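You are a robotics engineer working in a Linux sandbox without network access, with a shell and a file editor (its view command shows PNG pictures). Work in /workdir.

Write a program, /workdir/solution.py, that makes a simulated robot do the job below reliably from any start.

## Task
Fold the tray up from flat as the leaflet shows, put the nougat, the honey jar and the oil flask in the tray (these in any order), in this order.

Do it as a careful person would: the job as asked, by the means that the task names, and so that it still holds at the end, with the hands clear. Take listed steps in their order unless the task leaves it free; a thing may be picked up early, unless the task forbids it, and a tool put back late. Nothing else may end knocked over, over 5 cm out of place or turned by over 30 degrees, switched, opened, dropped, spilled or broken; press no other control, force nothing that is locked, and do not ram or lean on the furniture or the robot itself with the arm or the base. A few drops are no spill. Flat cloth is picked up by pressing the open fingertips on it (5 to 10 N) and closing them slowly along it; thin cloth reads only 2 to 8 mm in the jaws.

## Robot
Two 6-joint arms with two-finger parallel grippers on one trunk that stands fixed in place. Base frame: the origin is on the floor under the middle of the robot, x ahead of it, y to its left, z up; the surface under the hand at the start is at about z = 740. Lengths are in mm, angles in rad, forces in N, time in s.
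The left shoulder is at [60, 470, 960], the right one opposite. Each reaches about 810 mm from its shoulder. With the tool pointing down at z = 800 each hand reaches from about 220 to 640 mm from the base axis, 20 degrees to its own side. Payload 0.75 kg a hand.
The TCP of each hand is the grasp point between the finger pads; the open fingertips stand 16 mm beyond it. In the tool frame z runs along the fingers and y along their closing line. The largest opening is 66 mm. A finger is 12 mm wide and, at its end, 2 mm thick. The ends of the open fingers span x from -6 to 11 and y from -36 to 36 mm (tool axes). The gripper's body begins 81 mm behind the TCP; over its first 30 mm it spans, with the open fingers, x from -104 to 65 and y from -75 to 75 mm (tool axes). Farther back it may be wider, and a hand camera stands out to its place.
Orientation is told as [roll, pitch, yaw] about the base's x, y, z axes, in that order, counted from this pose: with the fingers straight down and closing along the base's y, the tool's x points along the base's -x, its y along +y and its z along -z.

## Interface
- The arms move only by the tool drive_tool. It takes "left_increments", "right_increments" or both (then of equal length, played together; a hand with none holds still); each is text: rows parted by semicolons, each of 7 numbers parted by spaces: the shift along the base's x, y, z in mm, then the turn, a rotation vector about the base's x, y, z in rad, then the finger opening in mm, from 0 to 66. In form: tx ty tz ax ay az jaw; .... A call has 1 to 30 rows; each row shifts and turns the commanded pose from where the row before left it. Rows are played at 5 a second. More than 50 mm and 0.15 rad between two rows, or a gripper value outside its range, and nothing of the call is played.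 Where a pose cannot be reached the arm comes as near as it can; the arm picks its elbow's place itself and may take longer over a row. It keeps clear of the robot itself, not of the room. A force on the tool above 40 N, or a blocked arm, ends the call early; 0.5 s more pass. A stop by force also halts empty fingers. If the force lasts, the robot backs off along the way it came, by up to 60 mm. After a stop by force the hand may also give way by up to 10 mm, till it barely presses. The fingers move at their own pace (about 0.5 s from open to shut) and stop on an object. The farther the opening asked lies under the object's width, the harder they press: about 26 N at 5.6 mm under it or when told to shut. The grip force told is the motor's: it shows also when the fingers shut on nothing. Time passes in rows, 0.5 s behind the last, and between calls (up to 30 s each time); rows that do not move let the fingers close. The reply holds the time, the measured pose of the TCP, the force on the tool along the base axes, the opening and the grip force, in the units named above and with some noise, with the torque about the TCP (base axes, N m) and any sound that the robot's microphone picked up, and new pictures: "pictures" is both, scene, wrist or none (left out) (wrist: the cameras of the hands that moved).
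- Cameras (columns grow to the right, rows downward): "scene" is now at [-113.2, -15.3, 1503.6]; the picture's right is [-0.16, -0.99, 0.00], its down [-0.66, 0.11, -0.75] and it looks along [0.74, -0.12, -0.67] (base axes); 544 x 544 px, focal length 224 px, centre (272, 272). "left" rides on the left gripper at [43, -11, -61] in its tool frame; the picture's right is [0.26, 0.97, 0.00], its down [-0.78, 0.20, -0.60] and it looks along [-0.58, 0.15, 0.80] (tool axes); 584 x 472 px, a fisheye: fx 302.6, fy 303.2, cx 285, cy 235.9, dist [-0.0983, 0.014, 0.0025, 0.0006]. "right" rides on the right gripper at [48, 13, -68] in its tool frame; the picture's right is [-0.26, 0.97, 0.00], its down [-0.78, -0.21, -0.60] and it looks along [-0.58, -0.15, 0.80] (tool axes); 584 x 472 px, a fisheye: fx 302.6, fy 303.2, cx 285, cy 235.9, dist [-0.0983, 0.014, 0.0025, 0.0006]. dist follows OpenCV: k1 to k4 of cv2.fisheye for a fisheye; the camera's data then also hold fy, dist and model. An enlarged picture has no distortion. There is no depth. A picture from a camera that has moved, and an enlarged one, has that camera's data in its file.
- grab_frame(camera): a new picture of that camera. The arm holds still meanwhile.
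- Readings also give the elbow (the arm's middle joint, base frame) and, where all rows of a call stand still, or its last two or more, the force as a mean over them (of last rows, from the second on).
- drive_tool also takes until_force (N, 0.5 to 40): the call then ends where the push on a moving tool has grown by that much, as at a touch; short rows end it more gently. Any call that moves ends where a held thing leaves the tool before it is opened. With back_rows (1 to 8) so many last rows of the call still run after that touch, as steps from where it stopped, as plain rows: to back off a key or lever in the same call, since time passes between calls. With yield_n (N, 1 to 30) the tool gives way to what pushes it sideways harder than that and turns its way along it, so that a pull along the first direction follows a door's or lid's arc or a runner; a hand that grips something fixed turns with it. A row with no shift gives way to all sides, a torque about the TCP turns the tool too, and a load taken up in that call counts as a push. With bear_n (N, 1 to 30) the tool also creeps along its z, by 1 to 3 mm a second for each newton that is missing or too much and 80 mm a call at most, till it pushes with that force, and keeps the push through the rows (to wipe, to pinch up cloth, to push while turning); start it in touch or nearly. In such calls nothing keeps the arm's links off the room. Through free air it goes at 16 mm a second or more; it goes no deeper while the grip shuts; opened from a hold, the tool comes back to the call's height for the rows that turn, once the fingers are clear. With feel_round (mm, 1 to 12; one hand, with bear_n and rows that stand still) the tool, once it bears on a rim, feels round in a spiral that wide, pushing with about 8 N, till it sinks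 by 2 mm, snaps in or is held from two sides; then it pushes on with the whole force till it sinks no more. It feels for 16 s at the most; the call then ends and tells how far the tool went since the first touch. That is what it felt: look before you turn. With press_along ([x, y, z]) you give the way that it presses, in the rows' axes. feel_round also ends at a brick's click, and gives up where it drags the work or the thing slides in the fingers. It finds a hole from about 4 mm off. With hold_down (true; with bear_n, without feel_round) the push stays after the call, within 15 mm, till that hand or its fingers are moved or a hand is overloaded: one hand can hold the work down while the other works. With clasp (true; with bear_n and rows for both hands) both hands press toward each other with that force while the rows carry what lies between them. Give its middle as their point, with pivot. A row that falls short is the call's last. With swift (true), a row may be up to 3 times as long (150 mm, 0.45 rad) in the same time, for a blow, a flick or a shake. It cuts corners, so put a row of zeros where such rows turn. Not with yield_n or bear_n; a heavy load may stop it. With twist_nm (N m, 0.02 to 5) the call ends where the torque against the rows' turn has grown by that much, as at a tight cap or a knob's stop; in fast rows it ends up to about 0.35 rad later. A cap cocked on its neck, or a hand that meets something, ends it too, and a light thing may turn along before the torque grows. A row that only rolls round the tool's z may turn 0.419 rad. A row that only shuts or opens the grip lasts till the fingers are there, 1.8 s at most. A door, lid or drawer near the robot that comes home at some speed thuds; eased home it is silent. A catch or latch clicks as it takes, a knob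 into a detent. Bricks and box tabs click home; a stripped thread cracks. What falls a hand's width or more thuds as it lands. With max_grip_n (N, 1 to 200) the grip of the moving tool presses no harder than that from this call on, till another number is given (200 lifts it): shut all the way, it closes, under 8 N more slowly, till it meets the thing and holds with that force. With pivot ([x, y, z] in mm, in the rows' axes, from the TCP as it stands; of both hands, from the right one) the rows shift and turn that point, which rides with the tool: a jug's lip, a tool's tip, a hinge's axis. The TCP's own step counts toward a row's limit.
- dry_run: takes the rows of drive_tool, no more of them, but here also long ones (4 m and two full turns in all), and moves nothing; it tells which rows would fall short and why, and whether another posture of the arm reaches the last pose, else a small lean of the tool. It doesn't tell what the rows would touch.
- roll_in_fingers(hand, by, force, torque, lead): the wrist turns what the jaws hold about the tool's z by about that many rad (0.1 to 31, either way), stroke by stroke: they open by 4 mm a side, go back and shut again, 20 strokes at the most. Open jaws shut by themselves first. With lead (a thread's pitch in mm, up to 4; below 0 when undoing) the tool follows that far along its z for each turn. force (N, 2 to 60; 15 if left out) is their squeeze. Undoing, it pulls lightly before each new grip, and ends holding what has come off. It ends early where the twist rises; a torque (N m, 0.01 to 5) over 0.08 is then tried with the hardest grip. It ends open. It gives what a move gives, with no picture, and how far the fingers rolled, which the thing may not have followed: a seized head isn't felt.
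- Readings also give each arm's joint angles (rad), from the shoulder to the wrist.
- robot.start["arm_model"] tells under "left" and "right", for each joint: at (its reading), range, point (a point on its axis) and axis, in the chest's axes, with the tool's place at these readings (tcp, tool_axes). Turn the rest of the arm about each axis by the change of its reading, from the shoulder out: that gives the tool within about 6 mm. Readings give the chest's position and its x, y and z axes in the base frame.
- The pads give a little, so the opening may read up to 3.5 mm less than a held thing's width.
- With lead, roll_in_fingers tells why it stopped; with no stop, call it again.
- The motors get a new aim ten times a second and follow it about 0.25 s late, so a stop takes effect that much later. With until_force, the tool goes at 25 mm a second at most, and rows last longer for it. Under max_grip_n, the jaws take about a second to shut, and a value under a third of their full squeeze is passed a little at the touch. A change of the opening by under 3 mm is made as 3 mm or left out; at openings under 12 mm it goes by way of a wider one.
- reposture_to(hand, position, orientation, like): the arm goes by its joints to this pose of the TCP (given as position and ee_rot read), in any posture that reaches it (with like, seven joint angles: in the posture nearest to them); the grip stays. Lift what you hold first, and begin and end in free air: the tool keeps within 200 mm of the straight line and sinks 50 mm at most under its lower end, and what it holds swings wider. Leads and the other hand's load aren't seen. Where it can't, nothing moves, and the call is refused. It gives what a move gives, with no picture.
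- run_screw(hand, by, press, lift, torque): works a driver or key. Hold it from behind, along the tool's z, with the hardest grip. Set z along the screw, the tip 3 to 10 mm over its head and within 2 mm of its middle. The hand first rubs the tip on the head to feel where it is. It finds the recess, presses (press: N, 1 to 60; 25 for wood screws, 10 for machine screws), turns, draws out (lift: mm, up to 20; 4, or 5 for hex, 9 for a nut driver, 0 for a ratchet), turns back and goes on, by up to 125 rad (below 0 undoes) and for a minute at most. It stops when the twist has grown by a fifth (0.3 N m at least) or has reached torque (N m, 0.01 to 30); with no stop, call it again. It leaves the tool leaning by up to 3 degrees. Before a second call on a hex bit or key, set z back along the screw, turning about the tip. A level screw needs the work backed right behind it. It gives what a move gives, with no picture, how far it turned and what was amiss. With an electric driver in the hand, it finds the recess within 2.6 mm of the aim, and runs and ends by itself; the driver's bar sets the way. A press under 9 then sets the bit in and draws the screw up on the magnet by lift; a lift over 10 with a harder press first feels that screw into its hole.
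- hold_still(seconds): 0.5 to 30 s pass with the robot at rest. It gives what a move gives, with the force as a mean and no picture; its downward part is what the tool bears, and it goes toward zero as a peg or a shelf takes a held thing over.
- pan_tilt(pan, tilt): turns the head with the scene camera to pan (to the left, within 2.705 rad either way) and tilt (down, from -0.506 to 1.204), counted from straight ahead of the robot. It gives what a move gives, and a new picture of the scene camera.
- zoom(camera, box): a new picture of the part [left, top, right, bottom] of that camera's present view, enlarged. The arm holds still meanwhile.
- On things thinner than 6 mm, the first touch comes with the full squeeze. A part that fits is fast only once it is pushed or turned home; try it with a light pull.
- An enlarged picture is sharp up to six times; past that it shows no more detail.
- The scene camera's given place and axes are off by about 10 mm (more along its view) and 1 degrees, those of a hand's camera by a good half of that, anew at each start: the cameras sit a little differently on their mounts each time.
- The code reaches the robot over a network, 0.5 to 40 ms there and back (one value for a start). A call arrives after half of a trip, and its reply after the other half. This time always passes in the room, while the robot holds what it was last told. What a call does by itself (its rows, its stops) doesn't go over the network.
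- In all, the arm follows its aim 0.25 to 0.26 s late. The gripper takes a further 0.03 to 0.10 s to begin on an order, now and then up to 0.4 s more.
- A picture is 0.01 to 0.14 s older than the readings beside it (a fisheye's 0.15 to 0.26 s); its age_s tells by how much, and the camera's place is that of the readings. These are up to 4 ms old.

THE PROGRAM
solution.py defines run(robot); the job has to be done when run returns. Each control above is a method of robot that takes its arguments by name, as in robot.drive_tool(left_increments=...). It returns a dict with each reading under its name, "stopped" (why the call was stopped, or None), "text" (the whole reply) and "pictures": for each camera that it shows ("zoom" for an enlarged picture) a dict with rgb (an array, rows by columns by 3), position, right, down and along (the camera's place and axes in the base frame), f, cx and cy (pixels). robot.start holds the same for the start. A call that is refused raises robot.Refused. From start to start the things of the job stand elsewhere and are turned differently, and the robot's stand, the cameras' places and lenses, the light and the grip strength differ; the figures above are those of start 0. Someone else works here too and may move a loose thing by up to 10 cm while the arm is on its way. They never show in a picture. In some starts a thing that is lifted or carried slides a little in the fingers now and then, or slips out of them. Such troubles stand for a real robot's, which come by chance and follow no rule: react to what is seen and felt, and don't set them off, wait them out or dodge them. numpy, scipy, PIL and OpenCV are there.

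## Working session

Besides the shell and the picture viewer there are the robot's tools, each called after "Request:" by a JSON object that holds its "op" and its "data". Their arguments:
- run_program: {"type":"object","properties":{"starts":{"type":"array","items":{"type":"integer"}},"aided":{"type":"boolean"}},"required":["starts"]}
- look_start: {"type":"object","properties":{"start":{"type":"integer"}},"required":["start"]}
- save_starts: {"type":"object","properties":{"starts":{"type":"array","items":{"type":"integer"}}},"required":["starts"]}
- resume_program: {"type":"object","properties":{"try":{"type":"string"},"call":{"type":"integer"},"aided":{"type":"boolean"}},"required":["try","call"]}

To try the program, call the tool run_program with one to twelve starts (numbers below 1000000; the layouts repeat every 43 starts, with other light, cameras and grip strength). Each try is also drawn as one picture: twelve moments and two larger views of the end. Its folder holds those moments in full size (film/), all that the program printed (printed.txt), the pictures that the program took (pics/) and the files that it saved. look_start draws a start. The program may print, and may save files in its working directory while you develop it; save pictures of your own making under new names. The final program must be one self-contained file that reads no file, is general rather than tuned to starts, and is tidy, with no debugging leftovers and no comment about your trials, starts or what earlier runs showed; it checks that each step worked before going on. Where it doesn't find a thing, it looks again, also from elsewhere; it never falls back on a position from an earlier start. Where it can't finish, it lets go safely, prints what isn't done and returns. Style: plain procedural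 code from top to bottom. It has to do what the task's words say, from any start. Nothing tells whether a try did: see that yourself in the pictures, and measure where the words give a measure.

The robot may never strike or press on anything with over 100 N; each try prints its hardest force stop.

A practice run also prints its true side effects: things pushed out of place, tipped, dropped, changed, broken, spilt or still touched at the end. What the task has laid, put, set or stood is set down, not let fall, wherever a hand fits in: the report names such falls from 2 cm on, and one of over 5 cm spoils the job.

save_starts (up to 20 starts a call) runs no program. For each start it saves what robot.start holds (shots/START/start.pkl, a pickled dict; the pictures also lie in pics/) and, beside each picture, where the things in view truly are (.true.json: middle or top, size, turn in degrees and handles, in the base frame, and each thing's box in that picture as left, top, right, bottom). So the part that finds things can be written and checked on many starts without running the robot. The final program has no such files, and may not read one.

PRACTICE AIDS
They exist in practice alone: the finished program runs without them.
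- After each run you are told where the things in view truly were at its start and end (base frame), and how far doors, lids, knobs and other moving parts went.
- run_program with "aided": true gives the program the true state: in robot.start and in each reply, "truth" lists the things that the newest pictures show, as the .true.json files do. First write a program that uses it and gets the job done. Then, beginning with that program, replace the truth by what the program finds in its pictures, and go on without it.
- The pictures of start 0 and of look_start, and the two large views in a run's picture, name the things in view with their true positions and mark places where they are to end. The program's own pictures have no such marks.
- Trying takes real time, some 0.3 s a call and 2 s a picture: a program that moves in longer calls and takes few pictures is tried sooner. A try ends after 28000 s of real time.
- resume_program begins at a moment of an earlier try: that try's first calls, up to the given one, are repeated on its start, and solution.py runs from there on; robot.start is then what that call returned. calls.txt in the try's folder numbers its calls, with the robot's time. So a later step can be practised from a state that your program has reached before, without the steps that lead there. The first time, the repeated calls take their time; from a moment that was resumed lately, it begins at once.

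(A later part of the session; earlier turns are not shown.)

Request:
{"op": "run_program", "data": {"starts": [43,44,45,46,47,48,49,50,51,52,75,79], "aided": true}}

```text
start 43: the program ran to its end; ended at 1072 s after 771 calls; force stops 0; side effects: none; picture: runs/101_start43/film.png
truly, at the start (base frame, mm): tray middle [376.0, -76.0, 741.0], turned 94.0 degrees; nougat middle [436.0, 253.0, 756.0], turned -86.0 degrees; tray inside top [372.0, -76.0, 743.0], turned 94.0 degrees; honey jar middle [325.0, 243.0, 772.0], turned 64.0 degrees; oil flask middle [496.0, -496.0, 803.0], turned -166.0 degrees; tray right inner wall middle [361.0, 128.0, 741.0], turned to 0.0 degrees (shut 90.0, open 0.0); tray right wall top middle [363.0, 98.0, 741.0], turned to 0.0 degrees (shut 90.0, open 0.0); tray right outer wall middle [365.0, 69.0, 741.0], turned to 0.0 degrees (shut 90.0, open 0.0); tray right back ear middle [274.0, 62.0, 741.0], turned to 0.0 degrees (shut 90.0, open 0.0); tray left outer wall middle [386.0, -221.0, 741.0], turned to 0.0 degrees (shut 90.0, open 0.0); tray left wall top middle [388.0, -250.0, 741.0], turned to 0.0 degrees (shut 90.0, open 0.0); tray left back ear middle [294.0, -227.0, 741.0], turned to 0.0 degrees (shut 90.0, open 0.0); tray left inner wall middle [390.0, -280.0, 741.0], turned to 0.0 degrees (shut 90.0, open 0.0); tray left front ear middle [477.0, -214.0, 741.0], turned to 0.0 degrees (shut 90.0, open 0.0); tray right front ear middle [457.0, 75.0, 741.0], turned to 0.0 degrees (shut 90.0, open 0.0); tray back wall middle [283.0, -83.0, 741.0], turned to 0.0 degrees (shut 90.0, open 0.0)
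truly, at the end (base frame, mm): tray middle [383.0, 3.0, 741.0], turned 91.0 degrees; nougat middle [384.0, 65.0, 759.0], turned -90.0 degrees; tray inside top [379.0, 3.0, 743.0], turned 91.0 degrees; honey jar middle [384.0, -7.0, 775.0], turned 20.0 degrees; oil flask middle [385.0, -70.0, 806.0], turned -77.0 degrees; tray right wall top middle [382.0, 118.0, 795.0], turned to 84.6 degrees (shut 90.0, open 0.0); tray left wall top middle [384.0, -112.0, 795.0], turned to 85.8 degrees (shut 90.0, open 0.0); tray right back ear middle [345.0, 118.0, 767.0], turned to 89.6 degrees (shut 90.0, open 0.0); tray right outer wall middle [382.0, 122.0, 768.0], turned to 89.5 degrees (shut 90.0, open 0.0); tray right inner wall middle [382.0, 115.0, 769.0], turned to 94.6 degrees (shut 90.0, open 0.0); tray left outer wall middle [384.0, -115.0, 768.0], turned to 89.5 degrees (shut 90.0, open 0.0); tray left inner wall middle [384.0, -108.0, 769.0], turned to 93.4 degrees (shut 90.0, open 0.0)
truly, parts that move: tray right inner wall turns from 90 (shut) to 0 (open) degrees: 0 at the start, 0 to 112.3 on the way, 94.6 at the end; tray right wall top turns from 90 (shut) to 0 (open) degrees: 0 at the start, 0 to 98.2 on the way, 84.6 at the end; tray right outer wall turns from 90 (shut) to 0 (open) degrees: 0 at the start, -0.1 to 90.6 on the way, 89.5 at the end; tray right back ear turns from 90 (shut) to 0 (open) degrees: 0 at the start, -19.9 to 149.4 on the way, 89.6 at the end; tray left outer wall turns from 90 (shut) to 0 (open) degrees: 0 at the start, -0.1 to 90.5 on the way, 89.5 at the end; tray left wall top turns from 90 (shut) to 0 (open) degrees: 0 at the start, -0.1 to 98.5 on the way, 85.8 at the end; tray left back ear turns from 90 (shut) to 0 (open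) degrees: 0 at the start, -19.9 to 149.5 on the way, 89.6 at the end; tray left inner wall turns from 90 (shut) to 0 (open) degrees: 0 at the start, 0 to 110.5 on the way, 93.4 at the end
cal 25, parked 92, slid 137, near 234, walls 323, lears 385, ears 448, left 562, folded 667, filled 771 | clicks 4 | N=89 F=90 LN=90 LF=90 RN=90 RF=90 Lo=90 Lt=85 Li=95 Ro=90 Rt=86 Ri=93

start 44: the program ran to its end; ended at 1157 s after 843 calls; force stops 1, the hardest at 40 N; side effects: none; picture: runs/101_start44/film.png
truly, at the start (base frame, mm): tray middle [428.0, -88.0, 741.0], turned -65.0 degrees; nougat middle [311.0, 354.0, 756.0], turned -144.0 degrees; tray inside top [432.0, -86.0, 743.0], turned -65.0 degrees; honey jar middle [383.0, 219.0, 772.0], turned 110.0 degrees; oil flask middle [512.0, -384.0, 803.0], turned 175.0 degrees; tray left inner wall middle [341.0, 97.0, 741.0], turned to 0.0 degrees (shut 90.0, open 0.0); tray left wall top middle [353.0, 70.0, 741.0], turned to 0.0 degrees (shut 90.0, open 0.0); tray left outer wall middle [366.0, 43.0, 741.0], turned to 0.0 degrees (shut 90.0, open 0.0); tray left back ear middle [449.0, 82.0, 741.0], turned to 0.0 degrees (shut 90.0, open 0.0); tray left front ear middle [283.0, 3.0, 741.0], turned to 0.0 degrees (shut 90.0, open 0.0); tray front wall middle [344.0, -128.0, 741.0], turned to 0.0 degrees (shut 90.0, open 0.0); tray right front ear middle [407.0, -258.0, 741.0], turned to 0.0 degrees (shut 90.0, open 0.0); tray back wall middle [512.0, -48.0, 741.0], turned to 0.0 degrees (shut 90.0, open 0.0); tray right outer wall middle [490.0, -219.0, 741.0], turned to 0.0 degrees (shut 90.0, open 0.0); tray right wall top middle [503.0, -246.0, 741.0], turned to 0.0 degrees (shut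 90.0, open 0.0); tray right inner wall middle [515.0, -273.0, 741.0], turned to 0.0 degrees (shut 90.0, open 0.0)
truly, at the end (base frame, mm): tray middle [368.0, -6.0, 741.0], turned -94.0 degrees; nougat middle [375.0, 55.0, 759.0], turned 85.0 degrees; tray inside top [372.0, -6.0, 743.0], turned -94.0 degrees; honey jar middle [370.0, -21.0, 775.0], turned 57.0 degrees; oil flask middle [364.0, -77.0, 806.0], turned -114.0 degrees; tray right wall top middle [359.0, -121.0, 795.0], turned to 86.2 degrees (shut 90.0, open 0.0); tray left wall top middle [377.0, 109.0, 795.0], turned to 85.5 degrees (shut 90.0, open 0.0); tray left front ear middle [340.0, 111.0, 767.0], turned to 89.6 degrees (shut 90.0, open 0.0); tray right outer wall middle [359.0, -124.0, 768.0], turned to 89.5 degrees (shut 90.0, open 0.0); tray left outer wall middle [377.0, 112.0, 768.0], turned to 89.5 degrees (shut 90.0, open 0.0); tray right inner wall middle [359.0, -117.0, 769.0], turned to 93.0 degrees (shut 90.0, open 0.0); tray left inner wall middle [376.0, 105.0, 769.0], turned to 93.7 degrees (shut 90.0, open 0.0)
truly, parts that move: tray left inner wall turns from 90 (shut) to 0 (open) degrees: 0 at the start, 0 to 110.9 on the way, 93.7 at the end; tray left wall top turns from 90 (shut) to 0 (open) degrees: 0 at the start, 0 to 98.6 on the way, 85.5 at the end; tray left outer wall turns from 90 (shut) to 0 (open) degrees: 0 at the start, -0.1 to 90.6 on the way, 89.5 at the end; tray left back ear turns from 90 (shut) to 0 (open) degrees: 0 at the start, 0 to 148.4 on the way, 89.6 at the end; tray left front ear turns from 90 (shut) to 0 (open) degrees: 0 at the start, -12.3 to 149.9 on the way, 89.6 at the end; tray front wall turns from 90 (shut) to 0 (open) degrees: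 0 at the start, 0 to 140.5 on the way, 89.4 at the end; tray right front ear turns from 90 (shut) to 0 (open) degrees: 0 at the start, -12.3 to 147.4 on the way, 89.6 at the end; tray back wall turns from 90 (shut) to 0 (open) degrees: 0 at the start, 0 to 133.6 on the way, 89.9 at the end
cal 25, parked 132, slid 178, near 274, walls 395, lears 456, ears 519, left 631, folded 735, filled 843 | clicks 4 | N=89 F=90 LN=90 LF=90 RN=90 RF=90 Lo=90 Lt=86 Li=94 Ro=90 Rt=86 Ri=93

start 45: the program ran to its end; ended at 1117 s after 789 calls; force stops 1, the hardest at 40 N; side effects: none; picture: runs/101_start45/film.png
truly, at the start (base frame, mm): tray middle [307.0, -103.0, 741.0], turned -84.0 degrees; nougat middle [436.0, 121.0, 756.0], turned -123.0 degrees; tray inside top [311.0, -102.0, 743.0], turned -84.0 degrees; honey jar middle [333.0, 256.0, 772.0], turned 166.0 degrees; oil flask middle [440.0, -323.0, 803.0], turned -95.0 degrees; tray left inner wall middle [286.0, 100.0, 741.0], turned to 0.0 degrees (shut 90.0, open 0.0); tray left wall top middle [289.0, 71.0, 741.0], turned to 0.0 degrees (shut 90.0, open 0.0); tray left back ear middle [383.0, 50.0, 741.0], turned to 0.0 degrees (shut 90.0, open 0.0); tray left outer wall middle [292.0, 41.0, 741.0], turned to 0.0 degrees (shut 90.0, open 0.0); tray right outer wall middle [322.0, -247.0, 741.0], turned to 0.0 degrees (shut 90.0, open 0.0); tray left front ear middle [201.0, 32.0, 741.0], turned to 0.0 degrees (shut 90.0, open 0.0); tray front wall middle [214.0, -112.0, 741.0], turned to 0.0 degrees (shut 90.0, open 0.0); tray back wall middle [399.0, -93.0, 741.0], turned to 0.0 degrees (shut 90.0, open 0.0); tray right wall top middle [325.0, -277.0, 741.0], turned to 0.0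 degrees (shut 90.0, open 0.0); tray right front ear middle [230.0, -256.0, 741.0], turned to 0.0 degrees (shut 90.0, open 0.0); tray right back ear middle [413.0, -237.0, 741.0], turned to 0.0 degrees (shut 90.0, open 0.0)
truly, at the end (base frame, mm): tray middle [374.0, -22.0, 741.0], turned -85.0 degrees; nougat middle [372.0, 39.0, 759.0], turned -86.0 degrees; tray inside top [378.0, -21.0, 743.0], turned -85.0 degrees; honey jar middle [377.0, -33.0, 775.0], turned 127.0 degrees; oil flask middle [381.0, -97.0, 806.0], turned -14.0 degrees; tray right wall top middle [385.0, -136.0, 795.0], turned to 85.9 degrees (shut 90.0, open 0.0); tray left wall top middle [364.0, 93.0, 795.0], turned to 85.2 degrees (shut 90.0, open 0.0); tray right outer wall middle [385.0, -140.0, 768.0], turned to 89.5 degrees (shut 90.0, open 0.0); tray right inner wall middle [384.0, -133.0, 769.0], turned to 93.3 degrees (shut 90.0, open 0.0); tray left outer wall middle [364.0, 96.0, 768.0], turned to 89.5 degrees (shut 90.0, open 0.0); tray left inner wall middle [364.0, 89.0, 769.0], turned to 94.0 degrees (shut 90.0, open 0.0)
truly, parts that move: tray left inner wall turns from 90 (shut) to 0 (open) degrees: 0 at the start, 0 to 111.7 on the way, 94 at the end; tray left wall top turns from 90 (shut) to 0 (open) degrees: 0 at the start, 0 to 98.5 on the way, 85.2 at the end; tray left back ear turns from 90 (shut) to 0 (open) degrees: 0 at the start, -1.5 to 149.1 on the way, 89.6 at the end; tray left outer wall turns from 90 (shut) to 0 (open) degrees: 0 at the start, -0.1 to 90.6 on the way, 89.5 at the end; tray right outer wall turns from 90 (shut) to 0 (open) degrees: 0 at the start, -0.1 to 90.5 on the way, 89.5 at the end; tray left front ear turns from 90 (shut)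 to 0 (open) degrees: 0 at the start, -12.3 to 149.2 on the way, 89.6 at the end; tray front wall turns from 90 (shut) to 0 (open) degrees: 0 at the start, 0 to 140.3 on the way, 89.4 at the end; tray back wall turns from 90 (shut) to 0 (open) degrees: 0 at the start, 0 to 135.1 on the way, 89.4 at the end
cal 25, parked 119, slid 165, near 256, walls 347, lears 409, ears 468, left 577, folded 686, filled 789 | clicks 4 | N=89 F=89 LN=90 LF=90 RN=90 RF=90 Lo=90 Lt=85 Li=94 Ro=90 Rt=86 Ri=93

start 46: the program ran to its end; ended at 1146 s after 835 calls; force stops 0; side effects: none; picture: runs/101_start46/film.png
truly, at the start (base frame, mm): tray middle [253.0, -65.0, 741.0], turned 77.0 degrees; nougat middle [493.0, 203.0, 756.0], turned -52.0 degrees; tray inside top [249.0, -64.0, 743.0], turned 77.0 degrees; honey jar middle [410.0, 292.0, 772.0], turned -95.0 degrees; oil flask middle [276.0, -322.0, 803.0], turned 158.0 degrees; tray left front ear middle [310.0, -227.0, 741.0], turned to 0.0 degrees (shut 90.0, open 0.0); tray front wall middle [343.0, -86.0, 741.0], turned to 0.0 degrees (shut 90.0, open 0.0); tray left outer wall middle [220.0, -207.0, 741.0], turned to 0.0 degrees (shut 90.0, open 0.0); tray left wall top middle [214.0, -236.0, 741.0], turned to 0.0 degrees (shut 90.0, open 0.0); tray right wall top middle [292.0, 105.0, 741.0], turned to 0.0 degrees (shut 90.0, open 0.0); tray right outer wall middle [285.0, 76.0, 741.0], turned to 0.0 degrees (shut 90.0, open 0.0); tray right inner wall middle [298.0, 134.0, 741.0], turned to 0.0 degrees (shut 90.0, open 0.0); tray left inner wall middle [207.0, -264.0, 741.0], turned to 0.0 degrees (shut 90.0, open 0.0); tray right back ear middle [195.0, 96.0, 741.0], turned to 0.0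 degrees (shut 90.0, open 0.0); tray right front ear middle [374.0, 55.0, 741.0], turned to 0.0 degrees (shut 90.0, open 0.0); tray back wall middle [162.0, -45.0, 741.0], turned to 0.0 degrees (shut 90.0, open 0.0)
truly, at the end (base frame, mm): tray middle [375.0, 3.0, 741.0], turned 89.0 degrees; nougat middle [377.0, 65.0, 759.0], turned -91.0 degrees; tray inside top [371.0, 3.0, 743.0], turned 89.0 degrees; honey jar middle [376.0, -7.0, 775.0], turned -156.0 degrees; oil flask middle [376.0, -70.0, 806.0], turned -144.0 degrees; tray right wall top middle [378.0, 118.0, 795.0], turned to 84.6 degrees (shut 90.0, open 0.0); tray left wall top middle [372.0, -113.0, 795.0], turned to 85.1 degrees (shut 90.0, open 0.0); tray right back ear middle [341.0, 118.0, 767.0], turned to 89.6 degrees (shut 90.0, open 0.0); tray right outer wall middle [378.0, 121.0, 768.0], turned to 89.5 degrees (shut 90.0, open 0.0); tray left outer wall middle [372.0, -116.0, 768.0], turned to 89.5 degrees (shut 90.0, open 0.0); tray right inner wall middle [378.0, 114.0, 769.0], turned to 94.6 degrees (shut 90.0, open 0.0); tray left inner wall middle [372.0, -109.0, 769.0], turned to 94.1 degrees (shut 90.0, open 0.0)
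truly, parts that move: tray left front ear turns from 90 (shut) to 0 (open) degrees: 0 at the start, 0 to 149 on the way, 89.6 at the end; tray front wall turns from 90 (shut) to 0 (open) degrees: 0 at the start, 0 to 129.4 on the way, 89.7 at the end; tray left outer wall turns from 90 (shut) to 0 (open) degrees: 0 at the start, -0.1 to 90.5 on the way, 89.5 at the end; tray left wall top turns from 90 (shut) to 0 (open) degrees: 0 at the start, 0 to 99.2 on the way, 85.1 at the end; tray right wall top turns from 90 (shut) to 0 (open) degrees: 0 at the start, 0 to 98.9 on the way, 84.6 at the end; tray right outer wall turns from 90 (shut) to 0 (open) degrees: 0 at the start, -0.1 to 90.6 on the way, 89.5 at the end; tray right inner wall turns from 90 (shut) to 0 (open) degrees: 0 at the start, 0 to 111.3 on the way, 94.6 at the end; tray left inner wall turns from 90 (shut) to 0 (open) degrees: 0 at the start, -0.4 to 110.1 on the way, 94.1 at the end
cal 25, parked 120, slid 190, near 284, walls 370, lears 431, ears 493, left 602, folded 730, filled 835 | clicks 4 | N=89 F=90 LN=90 LF=90 RN=90 RF=90 Lo=90 Lt=85 Li=95 Ro=90 Rt=85 Ri=94

start 47: the program ran to its end; ended at 1189 s after 871 calls; force stops 1, the hardest at 40 N; side effects: none; picture: runs/101_start47/film.png
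truly, at the start (base frame, mm): tray middle [423.0, -60.0, 741.0], turned 125.0 degrees; nougat middle [453.0, 253.0, 756.0], turned -143.0 degrees; tray inside top [420.0, -63.0, 743.0], turned 125.0 degrees; honey jar middle [347.0, 298.0, 772.0], turned 119.0 degrees; oil flask middle [359.0, -361.0, 803.0], turned 106.0 degrees; tray right wall top middle [323.0, 83.0, 741.0], turned to 0.0 degrees (shut 90.0, open 0.0); tray right inner wall middle [306.0, 107.0, 741.0], turned to 0.0 degrees (shut 90.0, open 0.0); tray right outer wall middle [340.0, 59.0, 741.0], turned to 0.0 degrees (shut 90.0, open 0.0); tray right front ear middle [416.0, 111.0, 741.0], turned to 0.0 degrees (shut 90.0, open 0.0); tray left back ear middle [431.0, -231.0, 741.0], turned to 0.0 degrees (shut 90.0, open 0.0); tray back wall middle [347.0, -114.0, 741.0], turned to 0.0 degrees (shut 90.0, open 0.0); tray right back ear middle [265.0, 6.0, 741.0], turned to 0.0 degrees (shut 90.0, open 0.0); tray left outer wall middle [506.0, -179.0, 741.0], turned to 0.0 degrees (shut 90.0, open 0.0); tray left wall top middle [523.0, -204.0, 741.0], turned to 0.0 degrees (shut 90.0, open 0.0); tray front wall middle [499.0, -7.0, 741.0], turned to 0.0 degrees (shut 90.0, open 0.0); tray left inner wall middle [540.0, -228.0, 741.0], turned to 0.0 degrees (shut 90.0, open 0.0)
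truly, at the end (base frame, mm): tray middle [382.0, -1.0, 741.0], turned 90.0 degrees; nougat middle [382.0, 59.0, 759.0], turned 90.0 degrees; tray inside top [378.0, -1.0, 743.0], turned 90.0 degrees; honey jar middle [382.0, -12.0, 775.0], turned 59.0 degrees; oil flask middle [381.0, -77.0, 806.0], turned -179.0 degrees; tray right wall top middle [381.0, 115.0, 795.0], turned to 85.9 degrees (shut 90.0, open 0.0); tray left wall top middle [382.0, -116.0, 795.0], turned to 84.9 degrees (shut 90.0, open 0.0); tray right back ear middle [344.0, 114.0, 767.0], turned to 89.6 degrees (shut 90.0, open 0.0); tray right outer wall middle [381.0, 118.0, 768.0], turned to 89.5 degrees (shut 90.0, open 0.0); tray right inner wall middle [381.0, 111.0, 769.0], turned to 93.3 degrees (shut 90.0, open 0.0); tray left outer wall middle [382.0, -119.0, 768.0], turned to 89.5 degrees (shut 90.0, open 0.0); tray left inner wall middle [382.0, -112.0, 769.0], turned to 94.3 degrees (shut 90.0, open 0.0)
truly, parts that move: tray right wall top turns from 90 (shut) to 0 (open) degrees: 0 at the start, -0.1 to 98.5 on the way, 85.9 at the end; tray right inner wall turns from 90 (shut) to 0 (open) degrees: 0 at the start, 0 to 110.7 on the way, 93.3 at the end; tray right outer wall turns from 90 (shut) to 0 (open) degrees: 0 at the start, -0.1 to 90.6 on the way, 89.5 at the end; tray right front ear turns from 90 (shut) to 0 (open) degrees: 0 at the start, 0 to 148 on the way, 89.6 at the end; tray left back ear turns from 90 (shut) to 0 (open) degrees: 0 at the start, -14.8 to 150.3 on the way, 89.6 at the end; tray back wall turns from 90 (shut) to 0 (open) degrees: 0 at the start, -0.1 to 141.7 on the way, 89.4 at the end; tray right back ear turns from 90 (shut) to 0 (open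) degrees: 0 at the start, -14.8 to 149.4 on the way, 89.6 at the end; tray left outer wall turns from 90 (shut) to 0 (open) degrees: 0 at the start, -0.1 to 90.5 on the way, 89.5 at the end
cal 25, parked 126, slid 171, near 316, walls 405, lears 466, ears 527, left 638, folded 763, filled 871 | clicks 4 | N=89 F=90 LN=90 LF=90 RN=90 RF=90 Lo=90 Lt=86 Li=93 Ro=90 Rt=85 Ri=94

start 48: the program ran to its end; ended at 1123 s after 810 calls; force stops 0; side effects: none; picture: runs/101_start48/film.png
truly, at the start (base frame, mm): tray middle [369.0, -102.0, 741.0], turned -130.0 degrees; nougat middle [590.0, 223.0, 756.0], turned -55.0 degrees; tray inside top [372.0, -104.0, 743.0], turned -130.0 degrees; honey jar middle [394.0, 266.0, 772.0], turned -2.0 degrees; oil flask middle [305.0, -344.0, 803.0], turned 137.0 degrees; tray left front ear middle [392.0, 68.0, 741.0], turned to 0.0 degrees (shut 90.0, open 0.0); tray left inner wall middle [501.0, 54.0, 741.0], turned to 0.0 degrees (shut 90.0, open 0.0); tray left wall top middle [482.0, 32.0, 741.0], turned to 0.0 degrees (shut 90.0, open 0.0); tray left outer wall middle [463.0, 9.0, 741.0], turned to 0.0 degrees (shut 90.0, open 0.0); tray right back ear middle [346.0, -272.0, 741.0], turned to 0.0 degrees (shut 90.0, open 0.0); tray right outer wall middle [276.0, -213.0, 741.0], turned to 0.0 degrees (shut 90.0, open 0.0); tray right wall top middle [257.0, -236.0, 741.0], turned to 0.0 degrees (shut 90.0, open 0.0); tray back wall middle [441.0, -162.0, 741.0], turned to 0.0 degrees (shut 90.0, open 0.0); tray front wall middle [298.0, -42.0, 741.0], turned to 0.0 degrees (shut 90.0, open 0.0); tray right inner wall middle [238.0, -258.0, 741.0], turned to 0.0 degrees (shut 90.0, open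 0.0); tray right front ear middle [206.0, -153.0, 741.0], turned to 0.0 degrees (shut 90.0, open 0.0)
truly, at the end (base frame, mm): tray middle [351.0, -7.0, 741.0], turned -93.0 degrees; nougat middle [359.0, 51.0, 759.0], turned -96.0 degrees; tray inside top [355.0, -7.0, 743.0], turned -93.0 degrees; honey jar middle [354.0, -21.0, 775.0], turned -66.0 degrees; oil flask middle [352.0, -79.0, 806.0], turned -168.0 degrees; tray right wall top middle [344.0, -122.0, 795.0], turned to 85.4 degrees (shut 90.0, open 0.0); tray left wall top middle [358.0, 108.0, 795.0], turned to 85.3 degrees (shut 90.0, open 0.0); tray right outer wall middle [344.0, -125.0, 768.0], turned to 89.5 degrees (shut 90.0, open 0.0); tray right inner wall middle [345.0, -118.0, 769.0], turned to 93.8 degrees (shut 90.0, open 0.0); tray left front ear middle [321.0, 110.0, 767.0], turned to 89.6 degrees (shut 90.0, open 0.0); tray left outer wall middle [359.0, 111.0, 768.0], turned to 89.5 degrees (shut 90.0, open 0.0); tray left inner wall middle [358.0, 104.0, 769.0], turned to 93.9 degrees (shut 90.0, open 0.0)
truly, parts that move: tray left front ear turns from 90 (shut) to 0 (open) degrees: 0 at the start, -20.7 to 148.9 on the way, 89.6 at the end; tray left inner wall turns from 90 (shut) to 0 (open) degrees: 0 at the start, 0 to 111.8 on the way, 93.9 at the end; tray left wall top turns from 90 (shut) to 0 (open) degrees: 0 at the start, -0.3 to 98.4 on the way, 85.3 at the end; tray left outer wall turns from 90 (shut) to 0 (open) degrees: 0 at the start, -0.1 to 90.6 on the way, 89.5 at the end; tray right back ear turns from 90 (shut) to 0 (open) degrees: 0 at the start, -0.2 to 149.7 on the way, 89.6 at the end; tray right outer wall turns from 90 (shut) to 0 (open) degrees: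 0 at the start, -0.1 to 90.5 on the way, 89.5 at the end; tray right wall top turns from 90 (shut) to 0 (open) degrees: 0 at the start, -0.1 to 98.6 on the way, 85.4 at the end; tray back wall turns from 90 (shut) to 0 (open) degrees: 0 at the start, 0 to 132.3 on the way, 89.9 at the end
cal 25, parked 124, slid 171, near 267, walls 357, lears 420, ears 480, left 592, folded 699, filled 810 | clicks 4 | N=89 F=90 LN=90 LF=90 RN=90 RF=90 Lo=90 Lt=85 Li=94 Ro=90 Rt=85 Ri=94

start 49: the program ran to its end; ended at 1114 s after 802 calls; force stops 0; side effects: none; picture: runs/101_start49/film.png
truly, at the start (base frame, mm): tray middle [332.0, -6.0, 741.0], turned -112.0 degrees; nougat middle [577.0, 190.0, 756.0], turned -21.0 degrees; tray inside top [336.0, -7.0, 743.0], turned -112.0 degrees; honey jar middle [469.0, 453.0, 772.0], turned -178.0 degrees; oil flask middle [419.0, -311.0, 803.0], turned -144.0 degrees; tray right back ear middle [365.0, -174.0, 741.0], turned to 0.0 degrees (shut 90.0, open 0.0); tray right outer wall middle [279.0, -141.0, 741.0], turned to 0.0 degrees (shut 90.0, open 0.0); tray right wall top middle [268.0, -169.0, 741.0], turned to 0.0 degrees (shut 90.0, open 0.0); tray back wall middle [419.0, -40.0, 741.0], turned to 0.0 degrees (shut 90.0, open 0.0); tray right inner wall middle [257.0, -196.0, 741.0], turned to 0.0 degrees (shut 90.0, open 0.0); tray right front ear middle [194.0, -107.0, 741.0], turned to 0.0 degrees (shut 90.0, open 0.0); tray left front ear middle [300.0, 162.0, 741.0], turned to 0.0 degrees (shut 90.0, open 0.0); tray left outer wall middle [386.0, 129.0, 741.0], turned to 0.0 degrees (shut 90.0, open 0.0); tray left wall top middle [397.0, 157.0, 741.0], turned to 0.0 degrees (shut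 90.0, open 0.0); tray front wall middle [246.0, 28.0, 741.0], turned to 0.0 degrees (shut 90.0, open 0.0); tray left inner wall middle [407.0, 184.0, 741.0], turned to 0.0 degrees (shut 90.0, open 0.0)
truly, at the end (base frame, mm): tray middle [369.0, -14.0, 741.0], turned -95.0 degrees; nougat middle [375.0, 46.0, 759.0], turned -94.0 degrees; tray inside top [373.0, -14.0, 743.0], turned -95.0 degrees; honey jar middle [369.0, -31.0, 775.0], turned 90.0 degrees; oil flask middle [364.0, -88.0, 806.0], turned -88.0 degrees; tray right wall top middle [360.0, -129.0, 795.0], turned to 85.3 degrees (shut 90.0, open 0.0); tray left wall top middle [378.0, 101.0, 795.0], turned to 85.3 degrees (shut 90.0, open 0.0); tray right outer wall middle [360.0, -132.0, 768.0], turned to 89.5 degrees (shut 90.0, open 0.0); tray right inner wall middle [360.0, -125.0, 769.0], turned to 93.9 degrees (shut 90.0, open 0.0); tray left front ear middle [341.0, 104.0, 767.0], turned to 89.6 degrees (shut 90.0, open 0.0); tray left outer wall middle [379.0, 104.0, 768.0], turned to 89.5 degrees (shut 90.0, open 0.0); tray left inner wall middle [378.0, 97.0, 769.0], turned to 93.9 degrees (shut 90.0, open 0.0)
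truly, parts that move: tray right back ear turns from 90 (shut) to 0 (open) degrees: 0 at the start, -0.1 to 151 on the way, 89.6 at the end; tray right outer wall turns from 90 (shut) to 0 (open) degrees: 0 at the start, -0.1 to 90.5 on the way, 89.5 at the end; tray right wall top turns from 90 (shut) to 0 (open) degrees: 0 at the start, -0.1 to 99 on the way, 85.3 at the end; tray back wall turns from 90 (shut) to 0 (open) degrees: 0 at the start, 0 to 130.7 on the way, 89.7 at the end; tray right inner wall turns from 90 (shut) to 0 (open) degrees: 0 at the start, 0 to 110.3 on the way, 93.9 at the end; tray right front ear turns from 90 (shut) to 0 (open) degrees: 0 at the start, -17.8 to 150.4 on the way, 89.6 at the end; tray left front ear turns from 90 (shut) to 0 (open) degrees: 0 at the start, -17.8 to 149.5 on the way, 89.6 at the end; tray left outer wall turns from 90 (shut) to 0 (open) degrees: 0 at the start, -0.1 to 90.8 on the way, 89.5 at the end
cal 25, parked 92, slid 142, near 239, walls 327, lears 389, ears 450, left 566, folded 698, filled 802 | clicks 4 | N=89 F=90 LN=90 LF=90 RN=90 RF=90 Lo=90 Lt=85 Li=94 Ro=90 Rt=85 Ri=94

start 50: the program ran to its end; ended at 1159 s after 821 calls; force stops 0; side effects: none; picture: runs/101_start50/film.png
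truly, at the start (base frame, mm): tray middle [347.0, -92.0, 741.0], turned 117.0 degrees; nougat middle [628.0, 173.0, 756.0], turned -16.0 degrees; tray inside top [343.0, -94.0, 743.0], turned 117.0 degrees; honey jar middle [304.0, 237.0, 772.0], turned -128.0 degrees; oil flask middle [537.0, -399.0, 803.0], turned 145.0 degrees; tray right front ear middle [362.0, 78.0, 741.0], turned to 0.0 degrees (shut 90.0, open 0.0); tray left outer wall middle [413.0, -221.0, 741.0], turned to 0.0 degrees (shut 90.0, open 0.0); tray right wall top middle [267.0, 63.0, 741.0], turned to 0.0 degrees (shut 90.0, open 0.0); tray right outer wall middle [280.0, 37.0, 741.0], turned to 0.0 degrees (shut 90.0, open 0.0); tray left back ear middle [331.0, -263.0, 741.0], turned to 0.0 degrees (shut 90.0, open 0.0); tray right inner wall middle [253.0, 89.0, 741.0], turned to 0.0 degrees (shut 90.0, open 0.0); tray left wall top middle [427.0, -248.0, 741.0], turned to 0.0 degrees (shut 90.0, open 0.0); tray left inner wall middle [440.0, -274.0, 741.0], turned to 0.0 degrees (shut 90.0, open 0.0); tray back wall middle [264.0, -135.0, 741.0], turned to 0.0 degrees (shut 90.0, open 0.0); tray left front ear middle [494.0, -179.0, 741.0], turned to 0.0 degrees (shut 90.0, open 0.0); tray front wall middle [430.0, -50.0, 741.0], turned to 0.0 degrees (shut 90.0, open 0.0)
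truly, at the end (base frame, mm): tray middle [383.0, -6.0, 741.0], turned 91.0 degrees; nougat middle [383.0, 54.0, 759.0], turned -88.0 degrees; tray inside top [379.0, -6.0, 743.0], turned 91.0 degrees; honey jar middle [384.0, -19.0, 775.0], turned 159.0 degrees; oil flask middle [386.0, -79.0, 806.0], turned -141.0 degrees; tray right wall top middle [380.0, 109.0, 795.0], turned to 86.1 degrees (shut 90.0, open 0.0); tray left wall top middle [386.0, -121.0, 795.0], turned to 86.2 degrees (shut 90.0, open 0.0); tray right outer wall middle [380.0, 113.0, 768.0], turned to 89.5 degrees (shut 90.0, open 0.0); tray right back ear middle [343.0, 108.0, 767.0], turned to 89.6 degrees (shut 90.0, open 0.0); tray left outer wall middle [386.0, -124.0, 768.0], turned to 89.5 degrees (shut 90.0, open 0.0); tray right inner wall middle [380.0, 105.0, 769.0], turned to 93.1 degrees (shut 90.0, open 0.0); tray left inner wall middle [386.0, -117.0, 769.0], turned to 93.0 degrees (shut 90.0, open 0.0)
truly, parts that move: tray right front ear turns from 90 (shut) to 0 (open) degrees: 0 at the start, 0 to 147.7 on the way, 89.6 at the end; tray left outer wall turns from 90 (shut) to 0 (open) degrees: 0 at the start, -0.1 to 90.5 on the way, 89.5 at the end; tray right wall top turns from 90 (shut) to 0 (open) degrees: 0 at the start, 0 to 98.9 on the way, 86.1 at the end; tray right outer wall turns from 90 (shut) to 0 (open) degrees: 0 at the start, -0.1 to 90.6 on the way, 89.5 at the end; tray left back ear turns from 90 (shut) to 0 (open) degrees: 0 at the start, -13.1 to 150.2 on the way, 89.6 at the end; tray right inner wall turns from 90 (shut) to 0 (open) degrees: 0 at the start, 0 to 110.8 on the way, 93.1 at the end; tray left wall top turns from 90 (shut) to 0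 (open) degrees: 0 at the start, -1 to 99.4 on the way, 86.2 at the end; tray left inner wall turns from 90 (shut) to 0 (open) degrees: 0 at the start, 0 to 109 on the way, 93 at the end
cal 25, parked 93, slid 138, near 234, walls 326, lears 385, ears 446, left 556, folded 707, filled 821 | clicks 4 | N=89 F=90 LN=90 LF=90 RN=90 RF=90 Lo=90 Lt=86 Li=93 Ro=90 Rt=86 Ri=93

start 51: the program ran to its end; ended at 1206 s after 865 calls; force stops 0; side effects: none; picture: runs/101_start51/film.png
truly, at the start (base frame, mm): tray middle [268.0, -16.0, 741.0], turned -74.0 degrees; nougat middle [506.0, 125.0, 756.0], turned -8.0 degrees; tray inside top [272.0, -15.0, 743.0], turned -74.0 degrees; honey jar middle [306.0, 212.0, 772.0], turned -16.0 degrees; oil flask middle [503.0, -152.0, 803.0], turned 27.0 degrees; tray right outer wall middle [307.0, -156.0, 741.0], turned to 0.0 degrees (shut 90.0, open 0.0); tray right wall top middle [316.0, -184.0, 741.0], turned to 0.0 degrees (shut 90.0, open 0.0); tray right back ear middle [396.0, -130.0, 741.0], turned to 0.0 degrees (shut 90.0, open 0.0); tray right inner wall middle [324.0, -213.0, 741.0], turned to 0.0 degrees (shut 90.0, open 0.0); tray right front ear middle [219.0, -180.0, 741.0], turned to 0.0 degrees (shut 90.0, open 0.0); tray back wall middle [358.0, 9.0, 741.0], turned to 0.0 degrees (shut 90.0, open 0.0); tray left back ear middle [317.0, 148.0, 741.0], turned to 0.0 degrees (shut 90.0, open 0.0); tray front wall middle [178.0, -41.0, 741.0], turned to 0.0 degrees (shut 90.0, open 0.0); tray left outer wall middle [229.0, 123.0, 741.0], turned to 0.0 degrees (shut 90.0, open 0.0); tray left wall top middle [221.0, 152.0, 741.0], turned to 0.0 degrees (shut 90.0, open 0.0);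 tray left inner wall middle [213.0, 180.0, 741.0], turned to 0.0 degrees (shut 90.0, open 0.0)
truly, at the end (base frame, mm): tray middle [359.0, -16.0, 741.0], turned -92.0 degrees; nougat middle [365.0, 45.0, 759.0], turned -92.0 degrees; tray inside top [363.0, -16.0, 743.0], turned -92.0 degrees; honey jar middle [364.0, -29.0, 775.0], turned -62.0 degrees; oil flask middle [362.0, -92.0, 806.0], turned 86.0 degrees; tray right wall top middle [354.0, -131.0, 795.0], turned to 84.6 degrees (shut 90.0, open 0.0); tray left wall top middle [363.0, 99.0, 795.0], turned to 85.9 degrees (shut 90.0, open 0.0); tray right outer wall middle [354.0, -135.0, 768.0], turned to 89.5 degrees (shut 90.0, open 0.0); tray right inner wall middle [354.0, -127.0, 769.0], turned to 94.6 degrees (shut 90.0, open 0.0); tray left outer wall middle [363.0, 102.0, 768.0], turned to 89.5 degrees (shut 90.0, open 0.0); tray left front ear middle [326.0, 100.0, 767.0], turned to 89.6 degrees (shut 90.0, open 0.0); tray left inner wall middle [363.0, 95.0, 769.0], turned to 93.3 degrees (shut 90.0, open 0.0)
truly, parts that move: tray right outer wall turns from 90 (shut) to 0 (open) degrees: 0 at the start, -0.1 to 90.5 on the way, 89.5 at the end; tray right wall top turns from 90 (shut) to 0 (open) degrees: 0 at the start, 0 to 99.2 on the way, 84.6 at the end; tray right back ear turns from 90 (shut) to 0 (open) degrees: 0 at the start, -0.3 to 150 on the way, 89.6 at the end; tray right inner wall turns from 90 (shut) to 0 (open) degrees: 0 at the start, -0.1 to 110.9 on the way, 94.6 at the end; tray right front ear turns from 90 (shut) to 0 (open) degrees: 0 at the start, -21.6 to 148.4 on the way, 89.6 at the end; tray back wall turns from 90 (shut) to 0 (open) degrees: 0 at the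 start, 0 to 133.7 on the way, 89.4 at the end; tray left back ear turns from 90 (shut) to 0 (open) degrees: 0 at the start, -0.3 to 149.4 on the way, 89.6 at the end; tray front wall turns from 90 (shut) to 0 (open) degrees: 0 at the start, 0 to 143.9 on the way, 89.4 at the end
cal 25, parked 128, slid 194, near 286, walls 374, lears 437, ears 497, left 645, folded 757, filled 865 | clicks 4 | N=89 F=89 LN=90 LF=90 RN=90 RF=90 Lo=90 Lt=86 Li=93 Ro=90 Rt=85 Ri=95

start 52: the program ran to its end; ended at 1114 s after 810 calls; force stops 0; side effects: none; picture: runs/101_start52/film.png
truly, at the start (base frame, mm): tray middle [332.0, -95.0, 741.0], turned 111.0 degrees; nougat middle [423.0, 242.0, 756.0], turned 134.0 degrees; tray inside top [328.0, -96.0, 743.0], turned 111.0 degrees; honey jar middle [495.0, 326.0, 772.0], turned 3.0 degrees; oil flask middle [462.0, -404.0, 803.0], turned 87.0 degrees; tray left outer wall middle [384.0, -230.0, 741.0], turned to 0.0 degrees (shut 90.0, open 0.0); tray left wall top middle [395.0, -258.0, 741.0], turned to 0.0 degrees (shut 90.0, open 0.0); tray right front ear middle [366.0, 73.0, 741.0], turned to 0.0 degrees (shut 90.0, open 0.0); tray left back ear middle [299.0, -263.0, 741.0], turned to 0.0 degrees (shut 90.0, open 0.0); tray right inner wall middle [258.0, 96.0, 741.0], turned to 0.0 degrees (shut 90.0, open 0.0); tray right wall top middle [269.0, 68.0, 741.0], turned to 0.0 degrees (shut 90.0, open 0.0); tray left inner wall middle [406.0, -285.0, 741.0], turned to 0.0 degrees (shut 90.0, open 0.0); tray right outer wall middle [280.0, 40.0, 741.0], turned to 0.0 degrees (shut 90.0, open 0.0); tray left front ear middle [470.0, -197.0, 741.0], turned to 0.0 degrees (shut 90.0, open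 0.0); tray back wall middle [245.0, -129.0, 741.0], turned to 0.0 degrees (shut 90.0, open 0.0); tray front wall middle [419.0, -61.0, 741.0], turned to 0.0 degrees (shut 90.0, open 0.0)
truly, at the end (base frame, mm): tray middle [379.0, 1.0, 741.0], turned 91.0 degrees; nougat middle [379.0, 64.0, 759.0], turned 91.0 degrees; tray inside top [375.0, 1.0, 743.0], turned 91.0 degrees; honey jar middle [382.0, -11.0, 775.0], turned -71.0 degrees; oil flask middle [384.0, -72.0, 806.0], turned 164.0 degrees; tray right wall top middle [377.0, 116.0, 795.0], turned to 84.3 degrees (shut 90.0, open 0.0); tray left wall top middle [381.0, -114.0, 795.0], turned to 86.2 degrees (shut 90.0, open 0.0); tray right outer wall middle [377.0, 119.0, 768.0], turned to 89.5 degrees (shut 90.0, open 0.0); tray right back ear middle [339.0, 115.0, 767.0], turned to 89.6 degrees (shut 90.0, open 0.0); tray right inner wall middle [377.0, 112.0, 769.0], turned to 94.9 degrees (shut 90.0, open 0.0); tray left outer wall middle [381.0, -118.0, 768.0], turned to 89.5 degrees (shut 90.0, open 0.0); tray left inner wall middle [381.0, -110.0, 769.0], turned to 93.0 degrees (shut 90.0, open 0.0)
truly, parts that move: tray left outer wall turns from 90 (shut) to 0 (open) degrees: 0 at the start, -0.1 to 90.5 on the way, 89.5 at the end; tray left wall top turns from 90 (shut) to 0 (open) degrees: 0 at the start, -0.1 to 98.6 on the way, 86.2 at the end; tray right front ear turns from 90 (shut) to 0 (open) degrees: 0 at the start, -0.2 to 148.1 on the way, 89.6 at the end; tray left back ear turns from 90 (shut) to 0 (open) degrees: 0 at the start, -19.1 to 150 on the way, 89.6 at the end; tray right inner wall turns from 90 (shut) to 0 (open) degrees: 0 at the start, 0 to 110.3 on the way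, 94.9 at the end; tray right wall top turns from 90 (shut) to 0 (open) degrees: 0 at the start, 0 to 98.6 on the way, 84.3 at the end; tray left inner wall turns from 90 (shut) to 0 (open) degrees: 0 at the start, 0 to 110.3 on the way, 93 at the end; tray right outer wall turns from 90 (shut) to 0 (open) degrees: 0 at the start, -0.1 to 90.5 on the way, 89.5 at the end
cal 25, parked 117, slid 162, near 254, walls 345, lears 406, ears 469, left 584, folded 694, filled 810 | clicks 4 | N=89 F=90 LN=90 LF=90 RN=90 RF=90 Lo=90 Lt=84 Li=95 Ro=90 Rt=86 Ri=93

start 75: the program ran to its end; ended at 1132 s after 838 calls; force stops 0; side effects: none; picture: runs/101_start75/film.png
truly, at the start (base frame, mm): tray middle [240.0, 7.0, 741.0], turned -109.0 degrees; nougat middle [489.0, 172.0, 756.0], turned -127.0 degrees; tray inside top [243.0, 5.0, 743.0], turned -109.0 degrees; honey jar middle [407.0, 320.0, 772.0], turned -64.0 degrees; oil flask middle [285.0, -402.0, 803.0], turned -158.0 degrees; tray left outer wall middle [288.0, 143.0, 741.0], turned to 0.0 degrees (shut 90.0, open 0.0); tray left wall top middle [298.0, 171.0, 741.0], turned to 0.0 degrees (shut 90.0, open 0.0); tray left inner wall middle [308.0, 199.0, 741.0], turned to 0.0 degrees (shut 90.0, open 0.0); tray left back ear middle [374.0, 112.0, 741.0], turned to 0.0 degrees (shut 90.0, open 0.0); tray left front ear middle [201.0, 173.0, 741.0], turned to 0.0 degrees (shut 90.0, open 0.0); tray right back ear middle [278.0, -160.0, 741.0], turned to 0.0 degrees (shut 90.0, open 0.0); tray back wall middle [327.0, -24.0, 741.0], turned to 0.0 degrees (shut 90.0, open 0.0); tray front wall middle [152.0, 38.0, 741.0], turned to 0.0 degrees (shut 90.0, open 0.0); tray right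 outer wall middle [191.0, -130.0, 741.0], turned to 0.0 degrees (shut 90.0, open 0.0); tray right wall top middle [181.0, -158.0, 741.0], turned to 0.0 degrees (shut 90.0, open 0.0); tray right inner wall middle [172.0, -186.0, 741.0], turned to 0.0 degrees (shut 90.0, open 0.0)
truly, at the end (base frame, mm): tray middle [377.0, -6.0, 741.0], turned -90.0 degrees; nougat middle [378.0, 56.0, 759.0], turned 92.0 degrees; tray inside top [381.0, -6.0, 743.0], turned -90.0 degrees; honey jar middle [379.0, -18.0, 775.0], turned -124.0 degrees; oil flask middle [380.0, -81.0, 806.0], turned -99.0 degrees; tray right wall top middle [378.0, -121.0, 795.0], turned to 85.7 degrees (shut 90.0, open 0.0); tray left wall top middle [376.0, 110.0, 795.0], turned to 86.3 degrees (shut 90.0, open 0.0); tray right outer wall middle [378.0, -124.0, 768.0], turned to 89.5 degrees (shut 90.0, open 0.0); tray left front ear middle [339.0, 109.0, 767.0], turned to 89.6 degrees (shut 90.0, open 0.0); tray left outer wall middle [376.0, 113.0, 768.0], turned to 89.5 degrees (shut 90.0, open 0.0); tray right inner wall middle [378.0, -117.0, 769.0], turned to 93.5 degrees (shut 90.0, open 0.0); tray left inner wall middle [376.0, 106.0, 769.0], turned to 92.9 degrees (shut 90.0, open 0.0)
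truly, parts that move: tray left outer wall turns from 90 (shut) to 0 (open) degrees: 0 at the start, -0.1 to 90.6 on the way, 89.5 at the end; tray left wall top turns from 90 (shut) to 0 (open) degrees: 0 at the start, 0 to 99.3 on the way, 86.3 at the end; tray left inner wall turns from 90 (shut) to 0 (open) degrees: 0 at the start, 0 to 111.4 on the way, 92.9 at the end; tray left back ear turns from 90 (shut) to 0 (open) degrees: 0 at the start, -1.5 to 147.6 on the way, 89.6 at the end; tray left front ear turns from 90 (shut) to 0 (open) degrees: 0 at the start, -18.8 to 148.4 on the way, 89.6 at the end; tray right back ear turns from 90 (shut) to 0 (open) degrees: 0 at the start, -1.5 to 148.2 on the way, 89.6 at the end; tray back wall turns from 90 (shut) to 0 (open) degrees: 0 at the start, -0.1 to 135 on the way, 89.5 at the end; tray front wall turns from 90 (shut) to 0 (open) degrees: 0 at the start, 0 to 142.9 on the way, 89.4 at the end
cal 25, parked 118, slid 179, near 281, walls 373, lears 437, ears 499, left 616, folded 724, filled 838 | clicks 4 | N=89 F=90 LN=90 LF=90 RN=90 RF=90 Lo=90 Lt=86 Li=93 Ro=90 Rt=86 Ri=94

start 79: the program ran to its end; ended at 1121 s after 805 calls; force stops 0; side effects: none; picture: runs/101_start79/film.png
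truly, at the start (base frame, mm): tray middle [410.0, 178.0, 741.0], turned -51.0 degrees; nougat middle [485.0, 446.0, 756.0], turned -88.0 degrees; tray inside top [413.0, 181.0, 743.0], turned -51.0 degrees; honey jar middle [384.0, 435.0, 772.0], turned 172.0 degrees; oil flask middle [341.0, -230.0, 803.0], turned 48.0 degrees; tray right front ear middle [428.0, 8.0, 741.0], turned to 0.0 degrees (shut 90.0, open 0.0); tray front wall middle [337.0, 120.0, 741.0], turned to 0.0 degrees (shut 90.0, open 0.0); tray right outer wall middle [501.0, 65.0, 741.0], turned to 0.0 degrees (shut 90.0, open 0.0); tray right wall top middle [519.0, 41.0, 741.0], turned to 0.0 degrees (shut 90.0, open 0.0); tray right inner wall middle [537.0, 18.0, 741.0], turned to 0.0 degrees (shut 90.0, open 0.0); tray left back ear middle [392.0, 348.0, 741.0], turned to 0.0 degrees (shut 90.0, open 0.0); tray left inner wall middle [283.0, 338.0, 741.0], turned to 0.0 degrees (shut 90.0, open 0.0); tray left wall top middle [301.0, 315.0, 741.0], turned to 0.0 degrees (shut 90.0, open 0.0); tray left outer wall middle [320.0, 291.0, 741.0], turned to 0.0 degrees (shut 90.0, open 0.0); tray right back ear middle [572.0, 122.0, 741.0], turned to 0.0 degrees (shut 90.0, open 0.0); tray left front ear middle [248.0, 234.0, 741.0], turned to 0.0 degrees (shut 90.0, open 0.0)
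truly, at the end (base frame, mm): tray middle [385.0, 2.0, 741.0], turned -89.0 degrees; nougat middle [387.0, 65.0, 759.0], turned -89.0 degrees; tray inside top [389.0, 2.0, 743.0], turned -89.0 degrees; honey jar middle [388.0, -9.0, 775.0], turned 82.0 degrees; oil flask middle [390.0, -69.0, 806.0], turned 94.0 degrees; tray left wall top middle [384.0, 117.0, 795.0], turned to 84.4 degrees (shut 90.0, open 0.0); tray right wall top middle [387.0, -113.0, 795.0], turned to 85.5 degrees (shut 90.0, open 0.0); tray left front ear middle [347.0, 116.0, 767.0], turned to 89.6 degrees (shut 90.0, open 0.0); tray left outer wall middle [384.0, 120.0, 768.0], turned to 89.5 degrees (shut 90.0, open 0.0); tray left inner wall middle [384.0, 113.0, 769.0], turned to 94.7 degrees (shut 90.0, open 0.0); tray right outer wall middle [387.0, -117.0, 768.0], turned to 89.5 degrees (shut 90.0, open 0.0); tray right inner wall middle [387.0, -110.0, 769.0], turned to 93.7 degrees (shut 90.0, open 0.0)
truly, parts that move: tray right front ear turns from 90 (shut) to 0 (open) degrees: 0 at the start, -23.4 to 149.7 on the way, 89.6 at the end; tray front wall turns from 90 (shut) to 0 (open) degrees: 0 at the start, 0 to 144.6 on the way, 89.4 at the end; tray right outer wall turns from 90 (shut) to 0 (open) degrees: 0 at the start, -0.1 to 90.6 on the way, 89.5 at the end; tray right wall top turns from 90 (shut) to 0 (open) degrees: 0 at the start, 0 to 98.6 on the way, 85.5 at the end; tray right inner wall turns from 90 (shut) to 0 (open) degrees: 0 at the start, 0 to 110.6 on the way, 93.7 at the end; tray left back ear turns from 90 (shut) to 0 (open) degrees: 0 at the start, -0.2 to 148.3 on the way, 89.6 at the end; tray left inner wall turns from 90 (shut) to 0 (open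) degrees: 0 at the start, 0 to 111 on the way, 94.7 at the end; tray left wall top turns from 90 (shut) to 0 (open) degrees: 0 at the start, 0 to 98.3 on the way, 84.4 at the end
cal 25, parked 89, slid 156, near 254, walls 349, lears 412, ears 474, left 579, folded 691, filled 805 | clicks 4 | N=89 F=90 LN=90 LF=90 RN=90 RF=90 Lo=90 Lt=84 Li=95 Ro=90 Rt=86 Ri=94
```

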